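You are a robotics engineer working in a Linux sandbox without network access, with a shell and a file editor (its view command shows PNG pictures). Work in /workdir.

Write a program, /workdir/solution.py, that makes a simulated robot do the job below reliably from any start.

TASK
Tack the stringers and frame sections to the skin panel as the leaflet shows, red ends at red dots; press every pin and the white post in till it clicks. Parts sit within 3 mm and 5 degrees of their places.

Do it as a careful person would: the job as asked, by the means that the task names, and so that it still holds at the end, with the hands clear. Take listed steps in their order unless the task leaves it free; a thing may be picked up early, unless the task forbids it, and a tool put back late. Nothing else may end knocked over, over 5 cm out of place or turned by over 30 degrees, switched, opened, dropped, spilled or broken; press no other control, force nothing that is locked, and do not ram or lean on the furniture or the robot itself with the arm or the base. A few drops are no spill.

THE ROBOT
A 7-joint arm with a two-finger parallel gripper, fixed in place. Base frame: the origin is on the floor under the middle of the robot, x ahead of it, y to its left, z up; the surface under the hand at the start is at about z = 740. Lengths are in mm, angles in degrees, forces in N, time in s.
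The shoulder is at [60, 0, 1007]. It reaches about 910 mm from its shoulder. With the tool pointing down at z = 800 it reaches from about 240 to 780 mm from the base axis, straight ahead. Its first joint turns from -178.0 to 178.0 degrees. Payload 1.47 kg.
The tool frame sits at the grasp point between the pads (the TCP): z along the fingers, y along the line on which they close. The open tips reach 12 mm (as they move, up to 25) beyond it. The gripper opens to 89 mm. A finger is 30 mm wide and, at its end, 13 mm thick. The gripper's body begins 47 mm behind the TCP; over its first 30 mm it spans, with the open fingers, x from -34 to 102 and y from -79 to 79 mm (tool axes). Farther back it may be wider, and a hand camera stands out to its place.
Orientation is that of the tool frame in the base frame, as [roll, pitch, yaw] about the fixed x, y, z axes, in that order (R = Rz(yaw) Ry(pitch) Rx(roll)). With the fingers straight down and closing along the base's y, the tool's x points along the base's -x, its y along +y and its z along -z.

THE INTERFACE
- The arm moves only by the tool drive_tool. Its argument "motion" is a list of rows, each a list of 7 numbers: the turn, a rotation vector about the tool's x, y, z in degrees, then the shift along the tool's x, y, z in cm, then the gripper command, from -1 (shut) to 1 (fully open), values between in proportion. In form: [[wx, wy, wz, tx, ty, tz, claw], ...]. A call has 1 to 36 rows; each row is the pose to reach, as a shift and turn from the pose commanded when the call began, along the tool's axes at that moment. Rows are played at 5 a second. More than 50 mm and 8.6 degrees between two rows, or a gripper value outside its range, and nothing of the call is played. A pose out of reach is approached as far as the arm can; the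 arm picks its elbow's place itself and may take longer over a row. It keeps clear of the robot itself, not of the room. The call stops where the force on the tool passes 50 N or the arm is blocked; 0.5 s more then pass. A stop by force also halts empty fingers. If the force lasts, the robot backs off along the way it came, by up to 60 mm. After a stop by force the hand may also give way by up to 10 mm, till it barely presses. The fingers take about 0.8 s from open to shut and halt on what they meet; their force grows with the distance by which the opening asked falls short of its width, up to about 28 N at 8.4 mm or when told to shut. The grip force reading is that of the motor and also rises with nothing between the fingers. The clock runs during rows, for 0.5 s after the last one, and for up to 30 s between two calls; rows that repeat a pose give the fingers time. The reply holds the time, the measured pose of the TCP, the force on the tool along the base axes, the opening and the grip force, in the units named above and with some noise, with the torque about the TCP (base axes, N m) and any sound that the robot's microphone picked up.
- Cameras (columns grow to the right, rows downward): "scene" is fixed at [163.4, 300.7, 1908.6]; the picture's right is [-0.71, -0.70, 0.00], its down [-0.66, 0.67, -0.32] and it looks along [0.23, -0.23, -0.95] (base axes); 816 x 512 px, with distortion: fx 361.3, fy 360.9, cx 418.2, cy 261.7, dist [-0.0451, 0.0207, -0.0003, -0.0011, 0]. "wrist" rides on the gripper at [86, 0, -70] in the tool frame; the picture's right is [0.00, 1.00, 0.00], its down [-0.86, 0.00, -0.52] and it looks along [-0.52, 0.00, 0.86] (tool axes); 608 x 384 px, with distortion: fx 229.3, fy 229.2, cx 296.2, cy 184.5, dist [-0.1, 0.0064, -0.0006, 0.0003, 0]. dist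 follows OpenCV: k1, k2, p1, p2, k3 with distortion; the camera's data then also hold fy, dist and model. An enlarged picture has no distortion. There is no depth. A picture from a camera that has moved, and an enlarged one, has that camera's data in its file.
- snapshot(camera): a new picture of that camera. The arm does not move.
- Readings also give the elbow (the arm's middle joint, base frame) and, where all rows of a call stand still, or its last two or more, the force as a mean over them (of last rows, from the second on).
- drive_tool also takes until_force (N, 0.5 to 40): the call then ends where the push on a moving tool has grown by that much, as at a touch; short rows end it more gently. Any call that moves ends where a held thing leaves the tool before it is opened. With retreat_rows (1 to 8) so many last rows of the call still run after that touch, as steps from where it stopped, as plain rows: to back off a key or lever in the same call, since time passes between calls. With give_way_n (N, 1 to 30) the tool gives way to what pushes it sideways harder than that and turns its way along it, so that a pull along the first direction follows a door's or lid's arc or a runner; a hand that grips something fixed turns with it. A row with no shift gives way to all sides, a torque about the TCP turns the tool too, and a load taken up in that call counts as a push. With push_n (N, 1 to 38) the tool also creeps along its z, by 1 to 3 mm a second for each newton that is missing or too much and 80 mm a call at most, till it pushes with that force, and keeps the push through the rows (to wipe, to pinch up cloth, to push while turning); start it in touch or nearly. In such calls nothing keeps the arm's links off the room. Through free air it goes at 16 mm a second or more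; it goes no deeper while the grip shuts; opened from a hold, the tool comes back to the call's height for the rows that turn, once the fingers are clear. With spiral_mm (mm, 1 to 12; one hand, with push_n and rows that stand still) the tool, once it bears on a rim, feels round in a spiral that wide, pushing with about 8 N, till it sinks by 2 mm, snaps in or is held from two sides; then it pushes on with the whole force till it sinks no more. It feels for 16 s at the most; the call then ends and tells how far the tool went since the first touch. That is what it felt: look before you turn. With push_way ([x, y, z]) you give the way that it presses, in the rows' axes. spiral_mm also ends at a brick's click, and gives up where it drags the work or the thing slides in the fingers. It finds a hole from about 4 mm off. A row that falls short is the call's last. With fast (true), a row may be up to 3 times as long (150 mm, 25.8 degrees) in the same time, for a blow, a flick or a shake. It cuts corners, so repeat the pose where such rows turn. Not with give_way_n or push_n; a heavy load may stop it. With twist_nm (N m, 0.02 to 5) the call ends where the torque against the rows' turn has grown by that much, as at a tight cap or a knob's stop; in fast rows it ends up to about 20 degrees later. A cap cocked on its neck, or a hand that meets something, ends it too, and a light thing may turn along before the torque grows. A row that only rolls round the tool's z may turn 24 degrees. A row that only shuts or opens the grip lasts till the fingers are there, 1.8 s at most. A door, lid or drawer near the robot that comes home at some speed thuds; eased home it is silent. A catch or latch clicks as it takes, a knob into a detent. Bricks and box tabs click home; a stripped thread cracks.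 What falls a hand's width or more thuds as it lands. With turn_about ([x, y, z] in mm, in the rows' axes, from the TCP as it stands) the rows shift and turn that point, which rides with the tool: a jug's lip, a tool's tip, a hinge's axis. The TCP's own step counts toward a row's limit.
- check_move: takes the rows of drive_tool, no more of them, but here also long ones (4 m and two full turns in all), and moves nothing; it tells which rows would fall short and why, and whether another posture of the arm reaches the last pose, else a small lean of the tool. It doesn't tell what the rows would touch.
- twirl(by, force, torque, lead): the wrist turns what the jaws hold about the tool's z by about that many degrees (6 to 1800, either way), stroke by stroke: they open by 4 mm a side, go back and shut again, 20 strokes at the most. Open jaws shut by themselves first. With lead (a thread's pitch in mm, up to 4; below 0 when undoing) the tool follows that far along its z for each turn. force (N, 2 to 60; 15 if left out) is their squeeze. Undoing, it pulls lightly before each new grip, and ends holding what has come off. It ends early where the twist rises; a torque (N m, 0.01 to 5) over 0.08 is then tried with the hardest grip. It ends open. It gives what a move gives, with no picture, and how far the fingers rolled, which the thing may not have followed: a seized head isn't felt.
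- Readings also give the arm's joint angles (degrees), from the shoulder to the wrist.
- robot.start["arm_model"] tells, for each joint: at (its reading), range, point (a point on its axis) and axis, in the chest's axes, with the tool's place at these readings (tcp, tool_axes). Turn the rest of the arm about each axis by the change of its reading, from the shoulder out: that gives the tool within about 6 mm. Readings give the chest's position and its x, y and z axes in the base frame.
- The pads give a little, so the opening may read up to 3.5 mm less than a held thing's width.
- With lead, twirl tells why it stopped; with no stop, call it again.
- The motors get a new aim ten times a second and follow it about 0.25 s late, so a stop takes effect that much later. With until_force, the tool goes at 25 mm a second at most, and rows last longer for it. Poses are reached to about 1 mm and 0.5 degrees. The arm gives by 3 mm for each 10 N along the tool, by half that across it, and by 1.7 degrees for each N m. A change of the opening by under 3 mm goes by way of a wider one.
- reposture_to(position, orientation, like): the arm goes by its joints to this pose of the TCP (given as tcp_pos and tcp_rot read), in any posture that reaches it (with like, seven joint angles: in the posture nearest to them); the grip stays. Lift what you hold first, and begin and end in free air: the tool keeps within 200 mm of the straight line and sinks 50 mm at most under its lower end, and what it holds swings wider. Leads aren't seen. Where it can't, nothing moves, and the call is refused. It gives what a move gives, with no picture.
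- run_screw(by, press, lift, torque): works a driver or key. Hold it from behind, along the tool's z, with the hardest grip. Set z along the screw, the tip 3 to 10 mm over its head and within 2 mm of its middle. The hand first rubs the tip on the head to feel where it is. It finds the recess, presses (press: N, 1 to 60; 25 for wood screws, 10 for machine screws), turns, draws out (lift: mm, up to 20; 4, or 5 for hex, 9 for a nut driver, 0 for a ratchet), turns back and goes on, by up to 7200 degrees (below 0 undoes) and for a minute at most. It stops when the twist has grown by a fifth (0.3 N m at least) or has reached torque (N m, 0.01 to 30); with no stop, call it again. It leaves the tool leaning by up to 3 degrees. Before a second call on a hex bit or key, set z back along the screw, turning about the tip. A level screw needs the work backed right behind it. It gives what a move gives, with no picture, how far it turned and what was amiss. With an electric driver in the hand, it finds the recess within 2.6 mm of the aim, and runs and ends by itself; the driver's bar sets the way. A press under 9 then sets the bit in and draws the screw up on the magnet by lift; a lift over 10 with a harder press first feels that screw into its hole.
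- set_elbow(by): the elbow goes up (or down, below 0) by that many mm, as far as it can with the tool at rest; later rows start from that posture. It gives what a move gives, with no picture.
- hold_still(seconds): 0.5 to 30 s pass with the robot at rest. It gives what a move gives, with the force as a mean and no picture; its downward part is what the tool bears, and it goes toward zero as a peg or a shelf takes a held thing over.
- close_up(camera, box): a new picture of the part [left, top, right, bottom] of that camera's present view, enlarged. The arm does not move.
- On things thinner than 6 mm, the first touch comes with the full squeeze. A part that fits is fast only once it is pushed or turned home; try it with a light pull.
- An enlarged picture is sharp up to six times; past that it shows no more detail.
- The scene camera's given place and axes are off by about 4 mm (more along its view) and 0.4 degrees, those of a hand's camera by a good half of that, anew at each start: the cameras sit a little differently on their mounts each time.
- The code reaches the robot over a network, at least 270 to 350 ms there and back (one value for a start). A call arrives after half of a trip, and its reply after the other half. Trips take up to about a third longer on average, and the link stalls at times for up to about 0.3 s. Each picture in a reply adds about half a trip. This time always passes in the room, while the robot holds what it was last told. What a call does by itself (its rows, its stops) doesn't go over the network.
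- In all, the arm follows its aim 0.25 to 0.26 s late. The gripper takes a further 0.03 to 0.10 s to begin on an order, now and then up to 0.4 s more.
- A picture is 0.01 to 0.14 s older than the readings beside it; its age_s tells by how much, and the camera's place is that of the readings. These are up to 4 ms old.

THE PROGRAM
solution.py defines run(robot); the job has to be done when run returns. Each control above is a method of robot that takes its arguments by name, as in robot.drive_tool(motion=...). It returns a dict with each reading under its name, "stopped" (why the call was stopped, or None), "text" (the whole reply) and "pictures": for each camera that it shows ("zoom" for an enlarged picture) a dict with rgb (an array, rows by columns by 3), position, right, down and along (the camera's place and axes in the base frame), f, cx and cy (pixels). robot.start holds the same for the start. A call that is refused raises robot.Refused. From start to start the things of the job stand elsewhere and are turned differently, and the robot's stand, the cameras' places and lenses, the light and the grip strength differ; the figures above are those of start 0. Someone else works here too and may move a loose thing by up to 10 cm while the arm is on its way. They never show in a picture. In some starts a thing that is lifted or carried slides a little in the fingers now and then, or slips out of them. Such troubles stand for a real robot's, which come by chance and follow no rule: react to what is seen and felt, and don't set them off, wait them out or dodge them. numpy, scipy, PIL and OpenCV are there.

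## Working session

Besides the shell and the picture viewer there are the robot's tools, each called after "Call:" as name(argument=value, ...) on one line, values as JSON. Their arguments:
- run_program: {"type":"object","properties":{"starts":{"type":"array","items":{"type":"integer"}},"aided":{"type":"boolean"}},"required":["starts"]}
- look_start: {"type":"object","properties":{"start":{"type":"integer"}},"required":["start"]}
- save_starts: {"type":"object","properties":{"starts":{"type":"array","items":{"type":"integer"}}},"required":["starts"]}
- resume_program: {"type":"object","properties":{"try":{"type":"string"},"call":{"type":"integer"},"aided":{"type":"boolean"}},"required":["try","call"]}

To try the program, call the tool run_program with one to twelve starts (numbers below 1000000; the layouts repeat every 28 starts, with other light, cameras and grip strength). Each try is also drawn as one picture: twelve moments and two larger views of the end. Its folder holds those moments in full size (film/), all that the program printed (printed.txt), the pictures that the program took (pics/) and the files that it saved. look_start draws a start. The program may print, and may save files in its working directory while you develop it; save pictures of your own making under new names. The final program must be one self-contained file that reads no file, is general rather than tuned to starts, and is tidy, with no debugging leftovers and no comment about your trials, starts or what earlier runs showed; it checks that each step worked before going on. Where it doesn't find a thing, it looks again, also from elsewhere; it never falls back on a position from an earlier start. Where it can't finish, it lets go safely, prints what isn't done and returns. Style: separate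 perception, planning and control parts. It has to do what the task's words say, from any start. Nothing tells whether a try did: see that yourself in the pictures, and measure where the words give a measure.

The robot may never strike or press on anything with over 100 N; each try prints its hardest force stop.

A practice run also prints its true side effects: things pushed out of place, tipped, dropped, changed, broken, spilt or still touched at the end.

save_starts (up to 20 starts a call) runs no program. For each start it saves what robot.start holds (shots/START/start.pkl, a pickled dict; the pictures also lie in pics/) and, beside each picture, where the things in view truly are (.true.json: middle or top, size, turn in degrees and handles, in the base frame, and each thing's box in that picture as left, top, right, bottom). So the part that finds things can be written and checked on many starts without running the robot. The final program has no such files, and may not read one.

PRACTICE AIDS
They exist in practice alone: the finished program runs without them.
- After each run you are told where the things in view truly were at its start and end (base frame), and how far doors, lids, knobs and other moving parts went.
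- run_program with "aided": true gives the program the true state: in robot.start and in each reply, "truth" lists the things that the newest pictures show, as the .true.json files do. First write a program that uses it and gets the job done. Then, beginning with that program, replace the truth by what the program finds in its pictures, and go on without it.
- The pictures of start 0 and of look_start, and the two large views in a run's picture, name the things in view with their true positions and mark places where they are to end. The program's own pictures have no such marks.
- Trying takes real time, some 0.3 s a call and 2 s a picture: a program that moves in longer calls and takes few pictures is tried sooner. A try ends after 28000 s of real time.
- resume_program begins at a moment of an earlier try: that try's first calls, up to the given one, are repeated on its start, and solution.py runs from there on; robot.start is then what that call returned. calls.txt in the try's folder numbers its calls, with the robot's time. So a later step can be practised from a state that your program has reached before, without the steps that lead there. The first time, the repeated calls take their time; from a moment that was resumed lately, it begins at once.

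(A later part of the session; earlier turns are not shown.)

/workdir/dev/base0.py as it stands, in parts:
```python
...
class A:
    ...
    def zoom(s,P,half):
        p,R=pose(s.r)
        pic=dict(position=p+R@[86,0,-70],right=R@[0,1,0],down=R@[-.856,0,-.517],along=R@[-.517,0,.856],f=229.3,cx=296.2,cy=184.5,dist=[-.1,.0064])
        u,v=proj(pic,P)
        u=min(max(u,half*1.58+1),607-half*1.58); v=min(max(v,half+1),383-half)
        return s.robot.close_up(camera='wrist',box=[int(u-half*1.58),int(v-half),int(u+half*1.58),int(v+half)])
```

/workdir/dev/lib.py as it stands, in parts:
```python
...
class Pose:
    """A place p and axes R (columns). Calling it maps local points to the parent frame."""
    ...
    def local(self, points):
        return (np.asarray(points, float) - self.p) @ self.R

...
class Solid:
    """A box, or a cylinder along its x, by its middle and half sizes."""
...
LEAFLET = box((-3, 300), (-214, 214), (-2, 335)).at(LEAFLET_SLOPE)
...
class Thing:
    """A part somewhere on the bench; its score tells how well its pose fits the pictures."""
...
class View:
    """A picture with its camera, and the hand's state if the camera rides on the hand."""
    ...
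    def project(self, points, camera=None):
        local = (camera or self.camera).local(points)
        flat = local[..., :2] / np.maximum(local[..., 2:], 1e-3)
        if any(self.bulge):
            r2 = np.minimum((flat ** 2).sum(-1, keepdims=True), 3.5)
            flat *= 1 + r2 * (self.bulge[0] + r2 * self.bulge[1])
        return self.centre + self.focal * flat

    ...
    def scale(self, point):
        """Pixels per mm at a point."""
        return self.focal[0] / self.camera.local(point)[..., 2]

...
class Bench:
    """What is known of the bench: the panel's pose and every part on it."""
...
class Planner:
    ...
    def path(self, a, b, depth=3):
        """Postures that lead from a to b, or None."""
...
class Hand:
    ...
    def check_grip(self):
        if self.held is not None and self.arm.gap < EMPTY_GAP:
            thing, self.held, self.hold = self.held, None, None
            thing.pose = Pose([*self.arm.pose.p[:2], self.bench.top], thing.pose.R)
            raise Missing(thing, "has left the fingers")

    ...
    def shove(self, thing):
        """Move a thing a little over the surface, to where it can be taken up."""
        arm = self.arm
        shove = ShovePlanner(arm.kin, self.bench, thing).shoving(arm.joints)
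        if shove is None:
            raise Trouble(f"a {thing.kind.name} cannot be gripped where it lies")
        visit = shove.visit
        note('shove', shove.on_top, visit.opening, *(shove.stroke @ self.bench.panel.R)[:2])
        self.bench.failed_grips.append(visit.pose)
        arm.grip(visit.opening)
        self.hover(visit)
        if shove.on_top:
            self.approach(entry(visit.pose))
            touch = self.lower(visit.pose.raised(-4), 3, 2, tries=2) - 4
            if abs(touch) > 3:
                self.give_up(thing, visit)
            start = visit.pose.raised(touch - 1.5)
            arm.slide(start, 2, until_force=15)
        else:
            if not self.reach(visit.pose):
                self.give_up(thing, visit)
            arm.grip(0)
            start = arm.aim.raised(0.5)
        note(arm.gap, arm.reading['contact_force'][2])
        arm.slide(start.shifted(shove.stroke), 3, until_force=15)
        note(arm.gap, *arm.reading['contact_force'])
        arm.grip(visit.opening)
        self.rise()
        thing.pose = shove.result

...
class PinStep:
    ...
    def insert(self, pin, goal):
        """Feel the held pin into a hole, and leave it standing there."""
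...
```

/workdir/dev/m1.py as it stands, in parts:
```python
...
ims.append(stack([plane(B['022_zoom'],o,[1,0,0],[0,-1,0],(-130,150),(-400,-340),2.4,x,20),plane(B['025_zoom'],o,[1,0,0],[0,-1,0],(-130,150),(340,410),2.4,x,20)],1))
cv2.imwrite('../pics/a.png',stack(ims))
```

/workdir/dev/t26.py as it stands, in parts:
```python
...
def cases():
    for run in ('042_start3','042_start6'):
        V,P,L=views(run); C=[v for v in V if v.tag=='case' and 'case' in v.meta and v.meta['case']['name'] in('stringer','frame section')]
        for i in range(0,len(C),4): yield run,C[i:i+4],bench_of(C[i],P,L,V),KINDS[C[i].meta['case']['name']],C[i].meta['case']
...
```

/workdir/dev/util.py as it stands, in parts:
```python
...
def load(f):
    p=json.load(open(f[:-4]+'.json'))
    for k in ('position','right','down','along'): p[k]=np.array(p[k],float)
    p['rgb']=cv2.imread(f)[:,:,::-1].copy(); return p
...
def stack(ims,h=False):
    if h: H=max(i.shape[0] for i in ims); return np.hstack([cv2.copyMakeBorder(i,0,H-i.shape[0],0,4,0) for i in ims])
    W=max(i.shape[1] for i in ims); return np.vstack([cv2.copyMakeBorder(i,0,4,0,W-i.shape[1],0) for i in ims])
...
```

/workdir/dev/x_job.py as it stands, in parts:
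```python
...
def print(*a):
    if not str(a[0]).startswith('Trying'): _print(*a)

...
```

Call:
run_program(starts=[56,57,58,59,60,61,63,65], aided=true)

```text
start 56: the program ran to its end; ended at 1716 s after 1121 calls; force stops 0; side effects: none; picture: runs/050_start56/film.png
truly, at the start (base frame, mm): stringer middle [451.0, 167.0, 751.0], turned 0.0 degrees; frame section middle [476.0, -309.0, 760.0], turned -90.0 degrees; stringer middle [449.0, 230.0, 751.0], turned 1.0 degrees; frame section middle [476.0, -381.0, 760.0], turned -90.0 degrees; gold tack pin middle [277.0, 263.0, 746.0], turned 118.0 degrees; gold tack pin middle [353.0, 345.0, 746.0], turned 118.0 degrees; gold tack pin middle [303.0, 376.0, 746.0], turned 17.0 degrees; gold tack pin middle [393.0, 411.0, 746.0], turned 22.0 degrees; gold tack pin middle [574.0, 378.0, 746.0], turned -160.0 degrees; gold tack pin middle [262.0, 351.0, 746.0], turned -132.0 degrees; black tack pin middle [375.0, -495.0, 746.0], turned 63.0 degrees; black tack pin middle [281.0, -264.0, 746.0], turned -137.0 degrees; black tack pin middle [692.0, -465.0, 746.0], turned 128.0 degrees; black tack pin middle [666.0, -324.0, 746.0], turned 35.0 degrees; black tack pin middle [666.0, -530.0, 746.0], turned 47.0 degrees; black tack pin middle [408.0, -593.0, 746.0], turned 164.0 degrees
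truly, at the end (base frame, mm): stringer middle [495.0, -73.0, 773.0], turned -90.0 degrees; frame section middle [476.0, -309.0, 760.0], turned -90.0 degrees; stringer middle [395.0, -73.0, 773.0], turned -90.0 degrees; frame section middle [476.0, -381.0, 760.0], turned -90.0 degrees; gold tack pin middle [491.0, 47.0, 775.0], turned 68.0 degrees; gold tack pin middle [391.0, 47.0, 775.0], turned 5.0 degrees; gold tack pin middle [491.0, -73.0, 775.0], turned 111.0 degrees; gold tack pin middle [391.0, -73.0, 775.0], turned -95.0 degrees; gold tack pin middle [491.0, -193.0, 775.0], turned 75.0 degrees; gold tack pin middle [424.0, 17.0, 768.0], turned 28.0 degrees; black tack pin middle [375.0, -495.0, 746.0], turned 63.0 degrees; black tack pin middle [281.0, -264.0, 746.0], turned -137.0 degrees; black tack pin middle [692.0, -465.0, 746.0], turned 128.0 degrees; black tack pin middle [666.0, -324.0, 746.0], turned 35.0 degrees; black tack pin middle [666.0, -530.0, 746.0], turned 47.0 degrees; black tack pin middle [408.0, -593.0, 746.0], turned 164.0 degrees
Stopped: gave up
Not done: 1 x gold pin, 2 x frame section, 6 x black pin, 1 x white post
troubles 19
wall 1770 cpu 77 refused 1

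start 57: the program ran to its end; ended at 2915 s after 1520 calls; force stops 0; side effects: none; picture: runs/050_start57/film.png
truly, at the start (base frame, mm): stringer middle [486.0, 273.0, 751.0], turned 0.0 degrees; frame section middle [511.0, -203.0, 760.0], turned -90.0 degrees; stringer middle [486.0, 338.0, 751.0], turned 0.0 degrees; frame section middle [511.0, -275.0, 760.0], turned -90.0 degrees; gold tack pin middle [603.0, 447.0, 746.0], turned -161.0 degrees; gold tack pin middle [302.0, 229.0, 746.0], turned -29.0 degrees; gold tack pin middle [451.0, 513.0, 746.0], turned -52.0 degrees; gold tack pin middle [567.0, 515.0, 746.0], turned -81.0 degrees; gold tack pin middle [386.0, 445.0, 746.0], turned 94.0 degrees; gold tack pin middle [746.0, 377.0, 746.0], turned -67.0 degrees; black tack pin middle [567.0, -424.0, 746.0], turned 84.0 degrees; black tack pin middle [725.0, -393.0, 746.0], turned 39.0 degrees; black tack pin middle [365.0, -260.0, 746.0], turned 88.0 degrees; black tack pin middle [435.0, -445.0, 746.0], turned 62.0 degrees; black tack pin middle [729.0, -313.0, 746.0], turned 88.0 degrees; black tack pin middle [648.0, -160.0, 746.0], turned -154.0 degrees
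truly, at the end (base frame, mm): stringer middle [531.0, 33.0, 773.0], turned -90.0 degrees; frame section middle [477.0, 107.0, 782.0], turned -90.0 degrees; stringer middle [431.0, 33.0, 773.0], turned -90.0 degrees; frame section middle [476.0, -23.0, 782.0], turned -90.0 degrees; gold tack pin middle [426.0, 33.0, 775.0], turned -94.0 degrees; gold tack pin middle [426.0, 153.0, 775.0], turned 175.0 degrees; gold tack pin middle [526.0, 33.0, 775.0], turned 62.0 degrees; gold tack pin middle [526.0, -87.0, 775.0], turned 153.0 degrees; gold tack pin middle [426.0, -87.0, 775.0], turned 144.0 degrees; gold tack pin middle [526.0, 153.0, 775.0], turned 68.0 degrees; black tack pin middle [517.0, 16.0, 778.0], turned -52.0 degrees; black tack pin middle [476.0, 98.0, 775.0], turned -177.0 degrees; black tack pin middle [564.0, -32.0, 775.0], turned 165.0 degrees; black tack pin middle [388.0, 98.0, 775.0], turned 155.0 degrees; black tack pin middle [564.0, 98.0, 775.0], turned -164.0 degrees; black tack pin middle [412.0, 139.0, 777.0], turned 117.0 degrees
All parts are set.
troubles 21
wall 3456 cpu 515 refused 0

start 58: the program ran to its end; ended at 3285 s after 1890 calls; force stops 0; side effects: none; picture: runs/050_start58/film.png
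truly, at the start (base frame, mm): stringer middle [592.0, 167.0, 751.0], turned 0.0 degrees; frame section middle [617.0, -309.0, 760.0], turned -90.0 degrees; stringer middle [592.0, 232.0, 751.0], turned 0.0 degrees; frame section middle [617.0, -381.0, 760.0], turned -90.0 degrees; gold tack pin middle [810.0, 330.0, 746.0], turned 8.0 degrees; gold tack pin middle [410.0, 294.0, 746.0], turned 83.0 degrees; gold tack pin middle [434.0, 385.0, 746.0], turned -163.0 degrees; gold tack pin middle [403.0, 100.0, 746.0], turned 167.0 degrees; gold tack pin middle [533.0, 393.0, 746.0], turned -92.0 degrees; gold tack pin middle [736.0, 108.0, 746.0], turned 82.0 degrees; black tack pin middle [724.0, -543.0, 746.0], turned 123.0 degrees; black tack pin middle [420.0, -398.0, 746.0], turned -1.0 degrees; black tack pin middle [504.0, -356.0, 746.0], turned 83.0 degrees; black tack pin middle [401.0, -313.0, 746.0], turned 170.0 degrees; black tack pin middle [498.0, -289.0, 746.0], turned -87.0 degrees; black tack pin middle [528.0, -503.0, 746.0], turned 20.0 degrees
truly, at the end (base frame, mm): stringer middle [636.0, -73.0, 773.0], turned -90.0 degrees; frame section middle [582.0, 1.0, 782.0], turned -90.0 degrees; stringer middle [537.0, -73.0, 773.0], turned -90.0 degrees; frame section middle [582.0, -129.0, 782.0], turned -90.0 degrees; gold tack pin middle [532.0, -193.0, 775.0], turned 66.0 degrees; gold tack pin middle [632.0, -73.0, 775.0], turned 110.0 degrees; gold tack pin middle [632.0, 47.0, 775.0], turned 142.0 degrees; gold tack pin middle [632.0, -193.0, 775.0], turned 156.0 degrees; gold tack pin middle [532.0, 47.0, 775.0], turned 72.0 degrees; gold tack pin middle [532.0, -73.0, 775.0], turned 155.0 degrees; black tack pin middle [670.0, -138.0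, 775.0], turned -40.0 degrees; black tack pin middle [590.0, 29.0, 768.0], turned -94.0 degrees; black tack pin middle [670.0, -8.0, 775.0], turned -165.0 degrees; black tack pin middle [494.0, -8.0, 775.0], turned -91.0 degrees; black tack pin middle [582.0, -8.0, 775.0], turned -85.0 degrees; black tack pin middle [518.0, 38.0, 769.0], turned -160.0 degrees
All parts are set.
troubles 29
wall 3643 cpu 366 refused 0

start 59: the program ran to its end; ended at 2795 s after 1428 calls; force stops 0; side effects: none; picture: runs/050_start59/film.png
truly, at the start (base frame, mm): stringer middle [451.0, 308.0, 751.0], turned 0.0 degrees; frame section middle [476.0, -167.0, 760.0], turned -90.0 degrees; stringer middle [451.0, 373.0, 751.0], turned 0.0 degrees; frame section middle [476.0, -239.0, 760.0], turned -90.0 degrees; gold tack pin middle [670.0, 337.0, 746.0], turned -104.0 degrees; gold tack pin middle [329.0, 549.0, 746.0], turned -29.0 degrees; gold tack pin middle [663.0, 432.0, 746.0], turned 17.0 degrees; gold tack pin middle [270.0, 432.0, 746.0], turned -169.0 degrees; gold tack pin middle [503.0, 556.0, 746.0], turned 87.0 degrees; gold tack pin middle [619.0, 456.0, 746.0], turned -41.0 degrees; black tack pin middle [295.0, -137.0, 746.0], turned 163.0 degrees; black tack pin middle [383.0, -412.0, 746.0], turned 149.0 degrees; black tack pin middle [262.0, -218.0, 746.0], turned -68.0 degrees; black tack pin middle [305.0, -281.0, 746.0], turned 148.0 degrees; black tack pin middle [317.0, -389.0, 746.0], turned 85.0 degrees; black tack pin middle [677.0, -320.0, 746.0], turned -39.0 degrees
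truly, at the end (base frame, mm): stringer middle [496.0, 68.0, 773.0], turned -90.0 degrees; frame section middle [441.0, 143.0, 782.0], turned -90.0 degrees; stringer middle [395.0, 68.0, 773.0], turned -90.0 degrees; frame section middle [441.0, 12.0, 782.0], turned -90.0 degrees; gold tack pin middle [491.0, 69.0, 775.0], turned 15.0 degrees; gold tack pin middle [391.0, -52.0, 775.0], turned 104.0 degrees; gold tack pin middle [391.0, 69.0, 775.0], turned 81.0 degrees; gold tack pin middle [491.0, 189.0, 775.0], turned 82.0 degrees; gold tack pin middle [391.0, 189.0, 775.0], turned 25.0 degrees; gold tack pin middle [491.0, -51.0, 775.0], turned -143.0 degrees; black tack pin middle [529.0, 4.0, 775.0], turned -135.0 degrees; black tack pin middle [449.0, 144.0, 771.0], turned -99.0 degrees; black tack pin middle [353.0, 134.0, 775.0], turned -168.0 degrees; black tack pin middle [441.0, 134.0, 775.0], turned 178.0 degrees; black tack pin middle [529.0, 133.0, 775.0], turned -170.0 degrees; black tack pin middle [349.0, 146.0, 771.0], turned 123.0 degrees
All parts are set.
troubles 20
wall 3604 cpu 595 refused 5

start 60: the program ran to its end; ended at 1096 s after 667 calls; force stops 0; side effects: skin gold1 on the floor; picture: runs/050_start60/film.png
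truly, at the start (base frame, mm): stringer middle [451.0, 167.0, 751.0], turned 0.0 degrees; frame section middle [476.0, -309.0, 760.0], turned -90.0 degrees; stringer middle [451.0, 232.0, 751.0], turned 0.0 degrees; frame section middle [476.0, -381.0, 760.0], turned -90.0 degrees; gold tack pin middle [310.0, 410.0, 746.0], turned 110.0 degrees; gold tack pin middle [535.0, 378.0, 746.0], turned -157.0 degrees; gold tack pin middle [289.0, 283.0, 746.0], turned 178.0 degrees; gold tack pin middle [281.0, 103.0, 746.0], turned 58.0 degrees; gold tack pin middle [655.0, 112.0, 746.0], turned -126.0 degrees; gold tack pin middle [371.0, 400.0, 746.0], turned 150.0 degrees; black tack pin middle [286.0, -269.0, 746.0], turned 22.0 degrees; black tack pin middle [671.0, -376.0, 746.0], turned -5.0 degrees; black tack pin middle [298.0, -441.0, 746.0], turned -136.0 degrees; black tack pin middle [564.0, -504.0, 746.0], turned 6.0 degrees; black tack pin middle [291.0, -566.0, 746.0], turned 33.0 degrees; black tack pin middle [592.0, -545.0, 746.0], turned -127.0 degrees
truly, at the end (base frame, mm): stringer middle [496.0, -73.0, 773.0], turned -90.0 degrees; frame section middle [476.0, -309.0, 760.0], turned -90.0 degrees; stringer middle [395.0, -73.0, 773.0], turned -90.0 degrees; frame section middle [476.0, -381.0, 760.0], turned -90.0 degrees; gold tack pin middle [391.0, -73.0, 775.0], turned -180.0 degrees; gold tack pin middle [491.0, -73.0, 775.0], turned 108.0 degrees; gold tack pin middle [391.0, 47.0, 775.0], turned 66.0 degrees; gold tack pin middle [491.0, 47.0, 775.0], turned 22.0 degrees; gold tack pin middle [491.0, -193.0, 775.0], turned 115.0 degrees; black tack pin middle [286.0, -269.0, 746.0], turned 22.0 degrees; black tack pin middle [671.0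, -376.0, 746.0], turned -5.0 degrees; black tack pin middle [298.0, -441.0, 746.0], turned -136.0 degrees; black tack pin middle [564.0, -504.0, 746.0], turned 6.0 degrees; black tack pin middle [291.0, -566.0, 746.0], turned 33.0 degrees; black tack pin middle [592.0, -545.0, 746.0], turned -127.0 degrees; white cable post middle [366.0, -520.0, 749.0], turned -21.0 degrees
Stopped: gave up
Not done: 1 x gold pin, 2 x frame section, 6 x black pin, 1 x white post
troubles 5
wall 1248 cpu 50 refused 2

start 61: the program ran to its end; ended at 4841 s after 2773 calls; force stops 0; side effects: none; picture: runs/050_start61/film.png
truly, at the start (base frame, mm): stringer middle [486.0, 343.0, 751.0], turned 0.0 degrees; frame section middle [511.0, -132.0, 760.0], turned -90.0 degrees; stringer middle [486.0, 408.0, 751.0], turned 0.0 degrees; frame section middle [511.0, -204.0, 760.0], turned -90.0 degrees; gold tack pin middle [338.0, 531.0, 746.0], turned -130.0 degrees; gold tack pin middle [300.0, 199.0, 746.0], turned -28.0 degrees; gold tack pin middle [307.0, 424.0, 746.0], turned -33.0 degrees; gold tack pin middle [389.0, 608.0, 746.0], turned -79.0 degrees; gold tack pin middle [569.0, 535.0, 746.0], turned 134.0 degrees; gold tack pin middle [446.0, 600.0, 746.0], turned 121.0 degrees; black tack pin middle [464.0, -357.0, 746.0], turned -52.0 degrees; black tack pin middle [288.0, -46.0, 746.0], turned -173.0 degrees; black tack pin middle [572.0, -327.0, 746.0], turned 48.0 degrees; black tack pin middle [706.0, -303.0, 746.0], turned 145.0 degrees; black tack pin middle [651.0, -168.0, 746.0], turned 94.0 degrees; black tack pin middle [695.0, -231.0, 746.0], turned -99.0 degrees
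truly, at the end (base frame, mm): stringer middle [531.0, 104.0, 773.0], turned -90.0 degrees; frame section middle [476.0, 177.0, 782.0], turned -90.0 degrees; stringer middle [431.0, 104.0, 773.0], turned -90.0 degrees; frame section middle [477.0, 21.0, 786.0], turned -96.0 degrees; gold tack pin middle [426.0, 224.0, 775.0], turned 5.0 degrees; gold tack pin middle [426.0, -16.0, 775.0], turned 175.0 degrees; gold tack pin middle [526.0, 104.0, 775.0], turned 87.0 degrees; gold tack pin middle [526.0, 224.0, 775.0], turned 115.0 degrees; gold tack pin middle [526.0, -16.0, 775.0], turned 125.0 degrees; gold tack pin middle [426.0, 104.0, 775.0], turned 96.0 degrees; black tack pin middle [454.0, 75.0, 768.0], turned -158.0 degrees; black tack pin middle [509.0, 86.0, 769.0], turned -121.0 degrees; black tack pin middle [564.0, 169.0, 775.0], turned -109.0 degrees; black tack pin middle [388.0, 169.0, 775.0], turned 155.0 degrees; black tack pin middle [476.0, 169.0, 775.0], turned 154.0 degrees; black tack pin middle [517.0, -157.0, 746.0], turned 92.0 degrees
All parts are set.
troubles 48
wall 5513 cpu 605 refused 0

start 63: the program ran to its end; ended at 3188 s after 1787 calls; force stops 0; side effects: none; picture: runs/050_start63/film.png
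truly, at the start (base frame, mm): stringer middle [486.0, 273.0, 751.0], turned 0.0 degrees; frame section middle [511.0, -203.0, 760.0], turned -90.0 degrees; stringer middle [474.0, 342.0, 751.0], turned 0.0 degrees; frame section middle [511.0, -275.0, 760.0], turned -90.0 degrees; gold tack pin middle [328.0, 155.0, 756.0], turned -63.0 degrees; gold tack pin middle [366.0, 515.0, 746.0], turned -88.0 degrees; gold tack pin middle [721.0, 354.0, 746.0], turned -79.0 degrees; gold tack pin middle [308.0, 482.0, 746.0], turned -127.0 degrees; gold tack pin middle [663.0, 414.0, 746.0], turned 47.0 degrees; gold tack pin middle [546.0, 557.0, 746.0], turned -103.0 degrees; black tack pin middle [485.0, -444.0, 746.0], turned 19.0 degrees; black tack pin middle [651.0, -130.0, 746.0], turned 163.0 degrees; black tack pin middle [316.0, -211.0, 746.0], turned 156.0 degrees; black tack pin middle [461.0, -480.0, 746.0], turned 147.0 degrees; black tack pin middle [673.0, -155.0, 746.0], turned -159.0 degrees; black tack pin middle [295.0, -336.0, 746.0], turned -47.0 degrees
truly, at the end (base frame, mm): stringer middle [531.0, 33.0, 773.0], turned -90.0 degrees; frame section middle [477.0, 107.0, 782.0], turned -90.0 degrees; stringer middle [431.0, 33.0, 773.0], turned -90.0 degrees; frame section middle [477.0, -23.0, 782.0], turned -90.0 degrees; gold tack pin middle [426.0, 33.0, 775.0], turned -61.0 degrees; gold tack pin middle [526.0, 153.0, 775.0], turned 69.0 degrees; gold tack pin middle [526.0, -87.0, 775.0], turned 111.0 degrees; gold tack pin middle [426.0, -87.0, 775.0], turned 25.0 degrees; gold tack pin middle [426.0, 153.0, 775.0], turned 45.0 degrees; gold tack pin middle [526.0, 33.0, 775.0], turned -134.0 degrees; black tack pin middle [476.0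, 98.0, 775.0], turned -177.0 degrees; black tack pin middle [528.0, -23.0, 785.0], turned 121.0 degrees; black tack pin middle [523.0, -52.0, 771.0], turned -175.0 degrees; black tack pin middle [564.0, -32.0, 775.0], turned -14.0 degrees; black tack pin middle [388.0, 98.0, 775.0], turned -165.0 degrees; black tack pin middle [564.0, 98.0, 775.0], turned -149.0 degrees
All parts are set.
troubles 32
wall 3956 cpu 536 refused 0

start 65: the program ran to its end; ended at 3015 s after 1850 calls; force stops 0; side effects: none; picture: runs/050_start65/film.png
truly, at the start (base frame, mm): stringer middle [463.0, 93.0, 751.0], turned 0.0 degrees; frame section middle [476.0, -380.0, 760.0], turned -90.0 degrees; stringer middle [451.0, 161.0, 751.0], turned 0.0 degrees; frame section middle [476.0, -452.0, 760.0], turned -90.0 degrees; gold tack pin middle [351.0, 334.0, 746.0], turned 85.0 degrees; gold tack pin middle [429.0, 369.0, 746.0], turned -64.0 degrees; gold tack pin middle [705.0, 327.0, 746.0], turned -143.0 degrees; gold tack pin middle [674.0, 284.0, 746.0], turned -120.0 degrees; gold tack pin middle [287.0, 43.0, 746.0], turned -7.0 degrees; gold tack pin middle [694.0, 253.0, 746.0], turned -15.0 degrees; black tack pin middle [656.0, -430.0, 746.0], turned 149.0 degrees; black tack pin middle [280.0, -542.0, 746.0], turned 147.0 degrees; black tack pin middle [283.0, -463.0, 746.0], turned 82.0 degrees; black tack pin middle [627.0, -330.0, 746.0], turned -71.0 degrees; black tack pin middle [578.0, -560.0, 746.0], turned -100.0 degrees; black tack pin middle [397.0, -595.0, 746.0], turned -49.0 degrees
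truly, at the end (base frame, mm): stringer middle [495.0, -144.0, 773.0], turned -90.0 degrees; frame section middle [441.0, -70.0, 782.0], turned -90.0 degrees; stringer middle [395.0, -144.0, 773.0], turned -90.0 degrees; frame section middle [441.0, -200.0, 782.0], turned -90.0 degrees; gold tack pin middle [491.0, -144.0, 775.0], turned -18.0 degrees; gold tack pin middle [391.0, -144.0, 775.0], turned 119.0 degrees; gold tack pin middle [391.0, -24.0, 775.0], turned 131.0 degrees; gold tack pin middle [491.0, -264.0, 775.0], turned -174.0 degrees; gold tack pin middle [391.0, -264.0, 775.0], turned 133.0 degrees; gold tack pin middle [491.0, -24.0, 775.0], turned 105.0 degrees; black tack pin middle [353.0, -79.0, 775.0], turned 151.0 degrees; black tack pin middle [441.0, -79.0, 775.0], turned 94.0 degrees; black tack pin middle [529.0, -79.0, 775.0], turned -149.0 degrees; black tack pin middle [421.0, -86.0, 771.0], turned -164.0 degrees; black tack pin middle [529.0, -209.0, 775.0], turned 42.0 degrees; black tack pin middle [441.0, -209.0, 775.0], turned 95.0 degrees
All parts are set.
troubles 25
wall 3499 cpu 230 refused 2
```

```bash
cd /workdir
for s in 56 57 58 59; do echo "== $s"; cat runs/050_start$s/notes.txt | tr '\n' '~' | sed 's/~ *\(gold\|black\|white\)/ \1/g' | tr '~' '\n' | grep -E "CASE|GAVE|CHAOS" | sed -E 's/ @[0-9]+;/;/g; s/TROUBLE a (gold pin|black pin|white post)/T!/g; s/FURTHER a (gold pin|black pin|white post)/F!/g; s/has left the fingers/left/g; s/cannot be gripped where it lies/ungrippable/; s/ m [-0-9. ]+;//g; s/ in [-0-9. ]+;//g; s/(gold|black|white) +-?[0-9]+ -?[0-9]+ -?[0-9]+ 100//; s/T! left; search [0-9];//' | cut -c1-170 | uniq -c | cut -c6-; done
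```

```text
== 56
 1 CHAOS gold  -21 6 112;  
 1 CASE -15.6 -21.8 6.2 -115 -2;   S 2.2 1.3 22; grip 4.2; T! was not gripped; search 1; 
 1 CASE -14.6 -22.8 6.2 -117 -2;   S 0.9 1.5 19; grip 3.8; T! was not gripped; search 1;  gold  -179 424 -16 86 D 0.3 0.5 26; grip 14.4; 
 1 CHAOS gold  40 141 112;  
 1 CASE 27.2 142.3 6.2 5 -2;   S 0.0 1.0 26; grip 13.7;  gold  60 259 -16 88 D 0.3 1.4 26; grip 13.9; 
 1 CHAOS gold  39 51 112;  
 1 CASE -16.8 90.2 6.2 118 -2;   S 3.9 1.3 19; grip 0.0; T! was not gripped; search 2; 
 1 CASE -16.8 90.2 6.2 118 -2;   S 3.9 1.5 19; grip 0.0; T! was not gripped; search 2;  gold  -164 336 -16 81 D 0.3 1.1 26; grip 14.4; press 0.3 snap;  gold  -139 448 -16 84
 1 CASE -14.6 -22.8 6.2 -120 -2;   S 2.5 1.1 19; grip 3.9; T! was not gripped; search 2;  gold  132 451 -16 86 S 0.0 0.1 26; grip 14.3;  gold  59 277 -16 85 D 0.0 2.1 26; gr
 1 CASE -14.6 -22.8 6.2 -122 -2;   S 0.9 1.6 22; grip 4.1; T! was not gripped; search 2; 
 1 CASE -16.8 90.2 6.2 118 -2;   S 3.9 5.3 19; grip 0.1; T! was not gripped; search 2;  gold  -88 418 -16 81 S 0.9 2.3 19; grip 14.3;  gold  -80 475 -16 85 D 0.3 1.1 26; gri
 1 CASE -13.6 -22.8 6.2 -124 -2;   S 0.9 1.7 26; grip 3.7; T! was not gripped; search 2; 
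 1 CASE -16.8 90.2 6.2 118 -2;   S 3.9 5.5 19; grip 0.1; T! was not gripped; search 2; 
 1 CASE -13.6 -22.8 6.2 -127 -2;   S 2.2 1.1 26; grip 3.8; T! was not gripped; search 2; 
 1 CASE -16.8 90.2 6.2 118 -2;   S 3.9 9.3 19; grip 0.0; T! was not gripped; search 2; 
 1 CASE -13.6 -23.8 6.2 -129 -2;   S 0.7 1.3 22; grip 11.5;  gold  60 260 -16 87 X; T! ungrippable; search 1; 
 1 CASE -16.8 90.2 6.2 118 -2;   S 3.9 9.5 19; grip 0.0; T! was not gripped; search 1;  gold  60 261 -16 88 D 0.3 0.8 26; grip 13.6; press 0.0 snap; 
 1 CASE -16.8 90.2 6.2 118 -2;   S 3.9 13.3 19; grip 0.0; T! was not gripped; search 1; 
 1 CASE -16.8 90.2 6.2 118 -2;   S 3.9 13.5 19; grip 0.0; T! was not gripped; search 1; 
 1 CASE -16.8 90.2 6.2 118 -2;   S 3.9 17.3 19; grip 0.0; T! was not gripped; search 1; 
 1 GAVE UP;
== 57
 1 CHAOS gold  -55 9 112;   gold  270 343 -16 84 D 0.3 1.7 26; grip 14.7; press -0.5 snap;  gold  -26 479 -16 88 D 0.0 2.8 26; grip 14.3; press -0.3 snap;  gold  -170 35 -16
 1 CHAOS gold  -8 -57 113;  
 1 CASE 0.8 -83.1 6.2 -130 -2;   D 0.3 1.3 26; grip 4.0; T! was not gripped; search 1; 
 1 CASE 0.8 -84.1 6.2 -138 -2;   S 0.0 1.2 26; grip 11.7;  gold  -18 260 -16 83 X; T! ungrippable; search 0;  gold  -18 260 -16 86 D 0.3 0.6 26; grip 14.2; press -0.4 snap; 
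 1 CHAOS gold  -71 148 112;   gold  -86 211 -16 90 S 0.2 1.1 19; grip 11.8;  gold  -20 261 -16 88 D 0.3 1.1 26; grip 14.2; press -0.5 snap;  gold  -90 412 -16 87 S 1.9 0.7 6
 1 CHAOS black -73 94 112;   black 92 -456 -16 69 S 0.0 0.1 26; grip 14.2;  black 19 -256 -16 76 D 0.3 1.3 26; grip 13.9; 
 1 CHAOS black -21 48 112;  
 1 CASE -19.3 26.9 6.2 137 -2;   S 0.9 1.3 26; grip 14.5;  black -21 260 -16 75 D 0.3 1.2 26; grip 14.0; 
 1 CHAOS black 38 -26 113;   black 253 -346 -16 73 S 0.2 0.2 26; grip 13.4;  black 19 -263 -16 80 D 0.3 1.1 26; grip 14.0; press -1.0 snap;  black 249 -426 -16 75 S 0.2 0.3 
 1 CASE 40.7 -17.1 16.0 38 -36;   X; T! ungrippable; search 2; 
 1 CASE -64.4 105.8 15.0 -152 -33;   X; T! ungrippable; search 2; 
 1 CASE 40.7 -17.1 16.0 38 -36;   X; T! ungrippable; search 2; 
 1 CASE -64.4 105.8 15.0 -152 -33;   X; T! ungrippable; search 2; 
 1 CASE 40.7 -17.1 16.0 38 -36;   X; T! ungrippable; search 2; 
 1 CASE -64.4 105.8 15.0 -152 -33;   X; T! ungrippable; search 2; 
 1 GAVE UP; 
 1 CASE 40.7 -17.1 16.0 38 -36;   X; T! ungrippable; search 2; 
 1 CASE -64.4 105.8 15.0 -152 -33;   X; T! ungrippable; search 2; 
 1 CASE 40.7 -17.1 16.0 38 -36;   X; T! ungrippable; search 2; 
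 1 CASE -64.4 105.8 15.0 -152 -33;   X; T! ungrippable; search 2; 
 1 CASE 40.7 -17.1 16.0 38 -36;   X; T! ungrippable; search 2; 
 1 CASE -64.4 105.8 15.0 -152 -33;   X; T! ungrippable; search 2; 
 1 GAVE UP;  white -157 -344 -13 84 S 0.0 0.1 30; grip 17.5;  white 1 -283 -12 78 D 0.0 0.9 30; grip 17.8; 
 1 CHAOS white 42 26 112;  
 1 GAVE UP;
== 58
 1 CHAOS gold  -61 -20 112;  
 1 CASE -25.7 -24.2 23.0 -166 47;   S 0.4 0.3 26; grip 12.0;  gold  -80 260 -16 84 D 0.3 1.7 26; grip 13.9; 
 1 CHAOS gold  87 34 112;  
 1 CASE 126.3 -10.4 6.2 108 -2;   S 0.0 0.9 26; T! was not gripped; search 1; 
 1 CASE 127.3 -11.4 6.2 46 -2;   D 0.0 1.6 26; grip 14.1; press -0.4 snap;  gold  -172 367 -16 84 D 0.0 1.0 26; grip 14.5; press -0.4 snap;  gold  -179 173 -16 82 D 0.0 0.9 
 1 CHAOS gold  75 50 112;  
 1 CASE 98.3 32.7 6.2 91 -2;   D 0.0 1.3 26; grip 14.1; press -0.3 snap;  gold  -50 466 -16 86 D 0.2 0.7 26; grip 13.8; press -0.3 snap;  gold  154 180 -16 83 S 0.0 0.1 26; 
 1 CHAOS black 92 141 112;  
 1 CASE 86.4 154.7 16.0 -65 -36;   D 0.2 1.0 26; T! was not gripped; search 1; 
 1 CASE 85.4 155.7 16.0 -65 -36;   D 0.0 1.1 26; T! was not gripped; search 1;  black -78 -282 -16 65 S 0.0 0.1 26; grip 14.1;  black -81 260 -16 75 D 0.0 2.1 26; grip 13.8;
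 1 CASE 84.4 158.7 16.0 -70 -36;   D 0.0 0.8 26; T! was not gripped; search 1; 
 1 CASE 85.4 158.7 16.0 -69 -36;   S 0.9 0.4 26; grip 0.0; T! was not gripped; search 0;  black -163 -326 -16 68 S 0.0 0.1 26; grip 14.0;  black -81 260 -16 76 D 0.3 1.6 26;
 1 CHAOS black -7 84 112;   black -84 -216 -16 70 S 0.0 0.2 26; grip 13.8;  black -39 -260 -16 73 D 0.0 0.9 26; grip 14.0; 
 1 CHAOS black -46 52 112;  
 1 CASE -69.7 33.8 6.2 42 -2;   S 0.6 1.0 26; grip 14.1;  black -80 259 -16 71 D 0.3 1.2 26; grip 14.1; press -0.5 snap;  black -55 -430 -16 68 S 0.0 0.6 26; grip 14.5;  bla
 1 CHAOS black -66 109 113;  
 1 CASE -60.6 110.8 9.0 -59 -3;   S 2.2 1.3 19; grip 5.9; T! was not gripped; search 2; 
 1 CASE -59.6 110.8 9.0 -61 -3;   S 2.2 1.5 19; grip 5.7; T! was not gripped; search 2;  black 256 261 -16 69 S 0.4 0.4 26; grip 11.8;  black -80 279 -16 68 D 0.3 2.0 26; gr
 1 CASE -60.6 110.8 9.0 -61 -3;   S 3.9 2.0 19; grip 0.0; T! was not gripped; search 2;  black 140 -470 -16 69 S 2.0 0.8 62; grip 0.0; T! was not gripped; search 2;  black 1
 1 CASE -64.6 110.8 7.0 -68 -8;   S 3.9 2.0 19; grip 0.1; T! was not gripped; search 2; 
 1 CASE -64.6 110.8 7.0 -70 -8;   S 3.9 6.7 19; grip 0.0; T! was not gripped; search 2; 
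 1 CASE 7.4 103.7 6.2 -12 -2;   X; shove True 0 39.7 7.8; T! was not gripped; search 2; 
 1 CASE 7.4 103.7 6.2 -9 -2;   X; shove True 0 38.9 5.9; T! was not gripped; search 2; 
 1 CASE -64.6 110.8 7.0 -70 -8;   S 3.9 6.8 19; grip 0.0; T! was not gripped; search 2; 
 1 CASE 7.4 103.7 6.2 -9 -2;   X; shove True 0 38.9 5.9; T! was not gripped; search 2; 
 1 GAVE UP; 
 1 CASE -64.6 110.8 7.0 -70 -8;   S 3.9 10.7 19; grip 0.0; T! was not gripped; search 2; 
 1 CASE -64.6 110.8 7.0 -70 -8;   S 3.9 10.8 19; grip 0.0; T! was not gripped; search 2; 
 2 CASE 7.4 103.7 6.2 -9 -2;   X; T! ungrippable; search 2; 
 1 CASE -64.6 110.8 7.0 -70 -8;   S 3.9 14.7 19; grip 0.0; T! was not gripped; search 2; 
 1 CASE 7.4 103.7 6.2 -9 -2;   X; T! ungrippable; search 2; 
 1 GAVE UP; 
 1 CHAOS white 58 127 112;  
 1 GAVE UP;
== 59
 1 CHAOS gold  -6 -22 112;  
 1 CASE 24.3 -10.4 6.2 -119 -2;   S 2.0 0.9 26; grip 11.5;  gold  -20 260 -16 88 D 0.0 1.6 26; grip 13.5; press 0.1 snap;  gold  178 388 -16 89 D 0.3 2.1 26; grip 14.6; 
 1 CHAOS gold  61 -104 112;  
 1 CASE 84.5 -118.3 6.2 -90 -2;   S 1.9 1.0 62; grip 50.2;  gold  -21 261 -16 79 X; T! ungrippable; search 0;  gold  -112 480 -16 87 D 0.3 3.3 26; grip 14.5; 
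 1 CHAOS gold  56 141 115;   gold  -21 261 -16 84 D 0.3 1.7 26; grip 13.9; press 0.1 snap;  gold  62 488 -16 84 S 0.0 0.3 26; grip 14.4;  gold  -20 275 -16 86 D 0.3 1.1 26; 
 1 CHAOS black 85 85 112;  
 1 CASE 111.2 110.7 6.0 -173 0;   S 2.2 0.6 26; grip 14.0;  black -20 259 -16 76 D 0.3 1.0 26; grip 14.1; 
 1 CHAOS black -7 55 112;   black 237 -389 -16 83 D 0.0 0.5 26; grip 14.4; 
 1 CHAOS black -86 38 112;   black -135 -350 -16 79 D 0.0 1.0 26; grip 14.3; press -0.1 snap;  black -179 -287 -16 74 D 0.3 1.9 26; grip 14.3; press -0.3 snap;  black -145 -
 1 CASE 8.2 75.6 9.0 -8 -1;   X; T! ungrippable; search 2; 
 1 CASE -91.8 77.4 9.0 -146 -2;   X; T! ungrippable; search 2; 
 1 CASE 8.2 75.6 9.0 -8 -1;   X; T! ungrippable; search 2; 
 1 CASE -91.8 77.4 9.0 -146 -2;   X; T! ungrippable; search 2; 
 1 CASE 8.2 75.6 9.0 -8 -1;   X; T! ungrippable; search 2; 
 1 CASE -91.8 77.4 9.0 -146 -2;   X; T! ungrippable; search 2; 
 1 GAVE UP; 
 1 CASE 8.2 75.6 9.0 -8 -1;   X; T! ungrippable; search 2; 
 1 CASE -91.8 77.4 9.0 -146 -2;   X; T! ungrippable; search 2; 
 1 CASE 8.2 75.6 9.0 -8 -1;   X; T! ungrippable; search 2; 
 1 CASE -91.8 77.4 9.0 -146 -2;   X; T! ungrippable; search 2; 
 1 CASE 8.2 75.6 9.0 -8 -1;   X; T! ungrippable; search 2; 
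 1 CASE -91.8 77.4 9.0 -146 -2;   X; T! ungrippable; search 2; 
 1 GAVE UP;  white -159 -386 -12 81 S 0.2 0.2 30; grip 18.2;  white -121 -499 -12 81 D 0.3 1.1 30; grip 18.2; 
 1 CHAOS white 45 -90 113;  
 1 GAVE UP;
```

```bash
cd /workdir
cat > dev/cases.py <<'E'
import sys; sys.path.insert(0,'dev')
from lib import *; from util import *; from show import KINDS
def pack(v): return dict(file=v.file,pos=v.meta['pos'],rot=v.meta['rot'],gap=v.meta['gap'],n=v.n,tag=v.tag,things=v.meta.get('things',[]))
if __name__=='__main__':
    out=[]
    for d in sorted(glob.glob('runs/050_*')):
        L=json.load(open(d+'/log.json'))
        fs=sorted(glob.glob(d+'/pics/*zoom.png'),key=lambda f:int(f.split('/')[-1].split('_')[0])); it=iter(fs)
        for m in L['pics']:
            if m['tag']!='truth': m['file']=next(it)
        mine=[]
        for c in L.get('cases',[]):
            V=[m for m in L['pics'][c['first']:c['last']] if m['tag']=='case']
            S=[m for m in L['pics'][:c['first']] if m['tag']=='search'][-2:]
            p=np.array(c['pose'][0])
            if any(np.linalg.norm(p-o['p'])<4 and o['kind']==c['kind'] for o in mine) or len(V)<3: continue
            mine.append(dict(run=d[5:],kind=c['kind'],p=p,R=np.array(c['pose'][1]),V=V,S=S,**{k:L[k] for k in ('panel','corr','mount','leaflet')}))
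        out+=mine
    pickle.dump(out,open('dev/cases.pkl','wb'))
    for i,c in enumerate(out): print(i,c['run'][-2:],c['kind'][0],*Pose(*c['panel']).local(c['p']).round().astype(int),int(np.degrees(np.arcsin(c['R'][2,0]))),len(c['V']),end=' | ')
def case_view(c,m):
    T=Pose(m['pos'],Rot.from_euler('xyz',m['rot'],degrees=True).as_matrix()); v=View(dict(load(m['file']),position=T(c['mount'])),Pose(*c['corr']),T,m['gap']); v.n=m['n']; return v
def case_bench(c):
    b=Bench(Pose(*c['panel'])); b.leaflet=Solid(Pose(*c['leaflet']),LEAFLET.half)
    b.things=[Thing(KINDS[t[0]],Pose(t[1],t[2]),t[4],t[3]) for t in c['V'][-1]['things'] if t[3] and t[1][2]>700]
    return b
E
python3 dev/cases.py; cat src/20_view.py | sed -n 1,137p
```

```text
0 56 g -16 -22 6 -2 5 | 1 56 g 27 142 6 -2 5 | 2 56 g -17 90 6 -2 5 | 3 57 g 1 -83 6 -2 5 | 4 57 b -19 27 6 -2 5 | 5 57 b 41 -17 16 -36 5 | 6 57 b -64 106 15 -33 5 | 7 58 g -26 -24 23 47 5 | 8 58 g 126 -10 6 -2 5 | 9 58 g 98 33 6 -2 5 | 10 58 b 86 155 16 -36 5 | 11 58 b 84 159 16 -36 5 | 12 58 b -70 34 6 -2 5 | 13 58 b -61 111 9 -3 5 | 14 58 b -65 111 7 -8 5 | 15 58 b 7 104 6 -2 5 | 16 59 g 24 -10 6 -2 5 | 17 59 g 84 -118 6 -2 5 | 18 59 b 111 111 6 0 5 | 19 59 b 8 76 9 -1 5 | 20 59 b -92 77 9 -2 5 | 21 60 g 17 82 6 -2 5 | 22 60 g -31 108 6 -2 5 | 23 60 g -22 106 6 -2 3 | 24 60 g -10 106 6 -2 3 | 25 61 g 108 115 6 -2 5 | 26 61 g -95 30 6 -2 5 | 27 61 b 31 -97 6 -2 5 | 28 61 b 53 -23 26 -63 5 | 29 61 b -103 -38 6 -2 5 | 30 61 b -81 168 6 -2 5 | 31 61 b 33 -18 7 -10 5 | 32 61 b -18 -49 7 -12 5 | 33 61 b -22 -29 6 -2 5 | 34 61 b -84 -6 6 -2 5 | 35 61 w -108 104 18 -59 5 | 36 63 g 118 81 6 0 5 | 37 63 g 35 -145 6 -2 5 | 38 63 g 84 66 6 -2 5 | 39 63 g 96 66 6 -2 3 | 40 63 b 26 44 8 -5 5 | 41 63 b 34 24 6 -2 5 | 42 63 b 48 -85 9 -2 5 | 43 63 b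 52 -56 23 43 5 | 44 65 g -70 5 6 -2 5 | 45 65 g 103 -56 6 -2 5 | 46 65 g 110 -44 6 -2 5 | 47 65 b -101 132 6 -2 5 | 48 65 b 15 170 6 -2 5 | 49 65 b 21 -102 6 -2 5 | 50 65 b 78 52 9 2 5 | 51 65 b 77 48 9 2 3 | 52 65 b 86 49 8 2 3 | 53 65 b 80 43 6 -2 3 | 54 65 b -20 57 9 -2 5 | 55 65 b 1 -22 6 -2 5 | 56 65 b 12 -13 6 -2 3 | # ======================================================================================
# Perception: pictures
# ======================================================================================

class View:
    """A picture with its camera, and the hand's state if the camera rides on the hand."""

    def __init__(self, picture, correction=None, tool=None, gap=None):
        self.rgb = np.asarray(picture["rgb"])[..., :3].astype(np.float32)
        u, _, v = np.linalg.svd(np.array([picture[k] for k in ("right", "down", "along")]).T)
        self.given = Pose(picture["position"], u @ v)
        self.camera = self.given @ (correction or Pose())
        self.focal = np.array([picture["f"], picture.get("fy", picture["f"])], float)
        self.centre = np.array([picture["cx"], picture["cy"]], float) - 0.25
        self.bulge = list(picture.get("dist", (0, 0)))[:2]
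        self.tool, self.gap = tool, gap

    def project(self, points, camera=None):
        local = (camera or self.camera).local(points)
        flat = local[..., :2] / np.maximum(local[..., 2:], 1e-3)
        if any(self.bulge):
            r2 = np.minimum((flat ** 2).sum(-1, keepdims=True), 3.5)
            flat *= 1 + r2 * (self.bulge[0] + r2 * self.bulge[1])
        return self.centre + self.focal * flat

    def rays(self, pixels):
        """Unit rays in the base frame through pixels of an undistorted picture."""
        flat = (np.asarray(pixels, float) - self.centre) / self.focal
        return unit(np.concatenate([flat, np.ones_like(flat[..., :1])], -1) @ self.camera.R.T)

    def on_level(self, pixels, z):
        rays = self.rays(pixels)
        return self.camera.p + rays * (z - self.camera.p[2]) / np.minimum(rays[..., 2:], -1e-3)

    def scale(self, point):
        """Pixels per mm at a point."""
        return self.focal[0] / self.camera.local(point)[..., 2]

    def read(self, image, pixels, outside=np.nan):
        """Interpolated values of an image, of this picture's size, at these pixels."""
        shape = pixels.shape[:-1]
        flat = np.clip(pixels.reshape(-1, 2), -9e3, 9e3).astype(np.float32)
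        count = len(flat)
        rows = np.resize(flat, (count // 1024 + 1, 1024, 2))
        values = cv2.remap(image, rows, None, cv2.INTER_LINEAR, borderValue=(outside,) * 4)
        return values.reshape((-1,) + image.shape[2:])[:count].reshape(shape + image.shape[2:])

    def sample(self, image, points, outside=np.nan):
        return self.read(image, self.project(points), outside)

    def cover(self, hulls, grow=0):
        """Mask of the pixels covered by the convex hulls of some point sets."""
        mask = np.zeros(self.rgb.shape[:2], np.uint8)
        for points in hulls:
            points = points[self.camera.local(points)[:, 2] > 5]
            if len(points) > 2:
                outline = cv2.convexHull(np.clip(self.project(points), -2e4, 2e4).astype(np.float32))
                cv2.fillConvexPoly(mask, np.round(outline * 8).astype(np.int32), 1, shift=3)
        return cv2.dilate(mask, disc(grow)) > 0

    def hand_mask(self, grow=4):
        """Mask of the pixels in which the hand sees itself."""
        if self.tool is None:
            return np.zeros(self.rgb.shape[:2], bool)
        face, tip = self.gap / 2, finger_reach(self.gap)
        parts = [box((-30, 33), (-56, 56), (-66, -47))]
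        for side in (1, -1):
            parts += [box((-16, 16), (side * face, side * (face + 14)), (tip - 45, tip)),
                      box((-15, 15), (side * face, side * (face + 36)), (-60, tip - 42))]
        return self.cover([part.at(self.tool).corners() for part in parts], grow)


def disc(radius):
    size = 2 * int(round(radius)) + 1
    return cv2.getStructuringElement(cv2.MORPH_ELLIPSE, (size, size))


def level_grid(frame, x, y, step, z=0.0):
    """Points (rows along x, columns along y) on a level of a frame."""
    xs, ys = np.meshgrid(np.arange(x[0], x[1] + step / 2, step),
                         np.arange(y[0], y[1] + step / 2, step), indexing="ij")
    return frame(np.stack([xs, ys, np.full_like(xs, z, float)], -1))


def blobs(mask):
    """Pixel index arrays (rows, columns) of a mask's connected parts, largest first."""
    count, labels, stats, _ = cv2.connectedComponentsWithStats(mask.astype(np.uint8))
    order = 1 + np.argsort(-stats[1:, cv2.CC_STAT_AREA])
    return [np.nonzero(labels == i) for i in order[:min(count, 80)]]


def is_green(rgb):
    r, g, b = np.moveaxis(rgb, -1, 0)
    return (g > 1.05 * r + 1) & (g > 1.14 * b) & (g < 1.85 * b)


def is_red(rgb):
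    r, g, b = np.moveaxis(rgb, -1, 0)
    return (r > 1.6 * g + 8) & (r > 1.5 * b) & (g < 1.45 * b + 12)


def find_hole(view, frame, radius, search, lighter=0.0):
    """Middle of a dark round hole near the origin of a frame, in its xy plane, or None.

    `lighter` is a picture that is added to the lightness to bring out the hole's rim.
    """
    step = radius / 10
    reach = search + 1.8 * radius
    grid = level_grid(frame, (-reach, reach), (-reach, reach), step)
    patch = view.sample(np.log(view.rgb[..., 1] + 12) + lighter, grid)
    hidden = view.sample(view.hand_mask().astype(np.float32), grid, 1.0) > 0
    patch[hidden] = np.nan
    if np.isnan(patch).mean() > 0.6:
        return None
    r = np.hypot(*np.mgrid[-17:18, -17:18])
    model = np.clip(r - 9.5, 0, 1).astype(np.float32)
    lost = cv2.matchTemplate(np.isnan(patch).astype(np.float32), (r < 14).astype(np.float32),
                             cv2.TM_CCORR) > 0.5
    patch = np.nan_to_num(patch, nan=float(np.nanmedian(patch)))
    fit = cv2.matchTemplate(patch, cv2.GaussianBlur(model, (0, 0), 1.2), cv2.TM_CCOEFF_NORMED)
    fit[lost] = 0
    i, j = np.unravel_index(fit.argmax(), fit.shape)
    if fit[i, j] < 0.6 or not (0 < i < fit.shape[0] - 1 and 0 < j < fit.shape[1] - 1):
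        return None
    window = patch[i:i + 35, j:j + 35]
    if np.median(window[r > 12]) - np.median(window[r < 7]) < 0.15:
        return None
    di, dj = peak(fit[i - 1:i + 2, j]), peak(fit[i, j - 1:j + 2])
    return grid[i + 17, j + 17] + frame.R @ [di * step, dj * step, 0]


def peak(three):
    """Offset of a parabola's top from the middle one of three samples."""
    a, b, c = three
    return np.clip((a - c) / (2 * np.minimum(a - 2 * b + c, -1e-9)), -1, 1)
```

```bash
cd /workdir; cat > dev/t40.py <<'E'
import sys; sys.path.insert(0,'dev')
from cases import *
C=pickle.load(open('dev/cases.pkl','rb'))
def crop(v,im,p,r=40,size=150):
    c=v.project(p); h=r*v.scale(p); M=np.array([[size/(2*h),0,size/2-c[0]*size/(2*h)],[0,size/(2*h),size/2-c[1]*size/(2*h)]])
    return cv2.warpAffine(im,M,(size,size),flags=cv2.INTER_AREA)
if __name__=='__main__':
    rows=[]
    for i in map(int,sys.argv[1:]):
        c=C[i]; ims=[]
        for m in c['V']:
            v=case_view(c,m); ims.append(crop(v,v.rgb.astype(np.uint8)[...,::-1].copy(),c['p']))
        cv2.putText(ims[0],str(i),(2,12),0,.45,(0,255,255),1); rows.append(stack(ims,True))
    n=(len(rows)+1)//2; cv2.imwrite('pics/a.png',stack([stack(rows[:n]),stack(rows[n:])],True))
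E
python3 dev/t40.py 5 6 10 13 15 19 20 28 31 32 42 43 54 35
```

```text
(no output)
```

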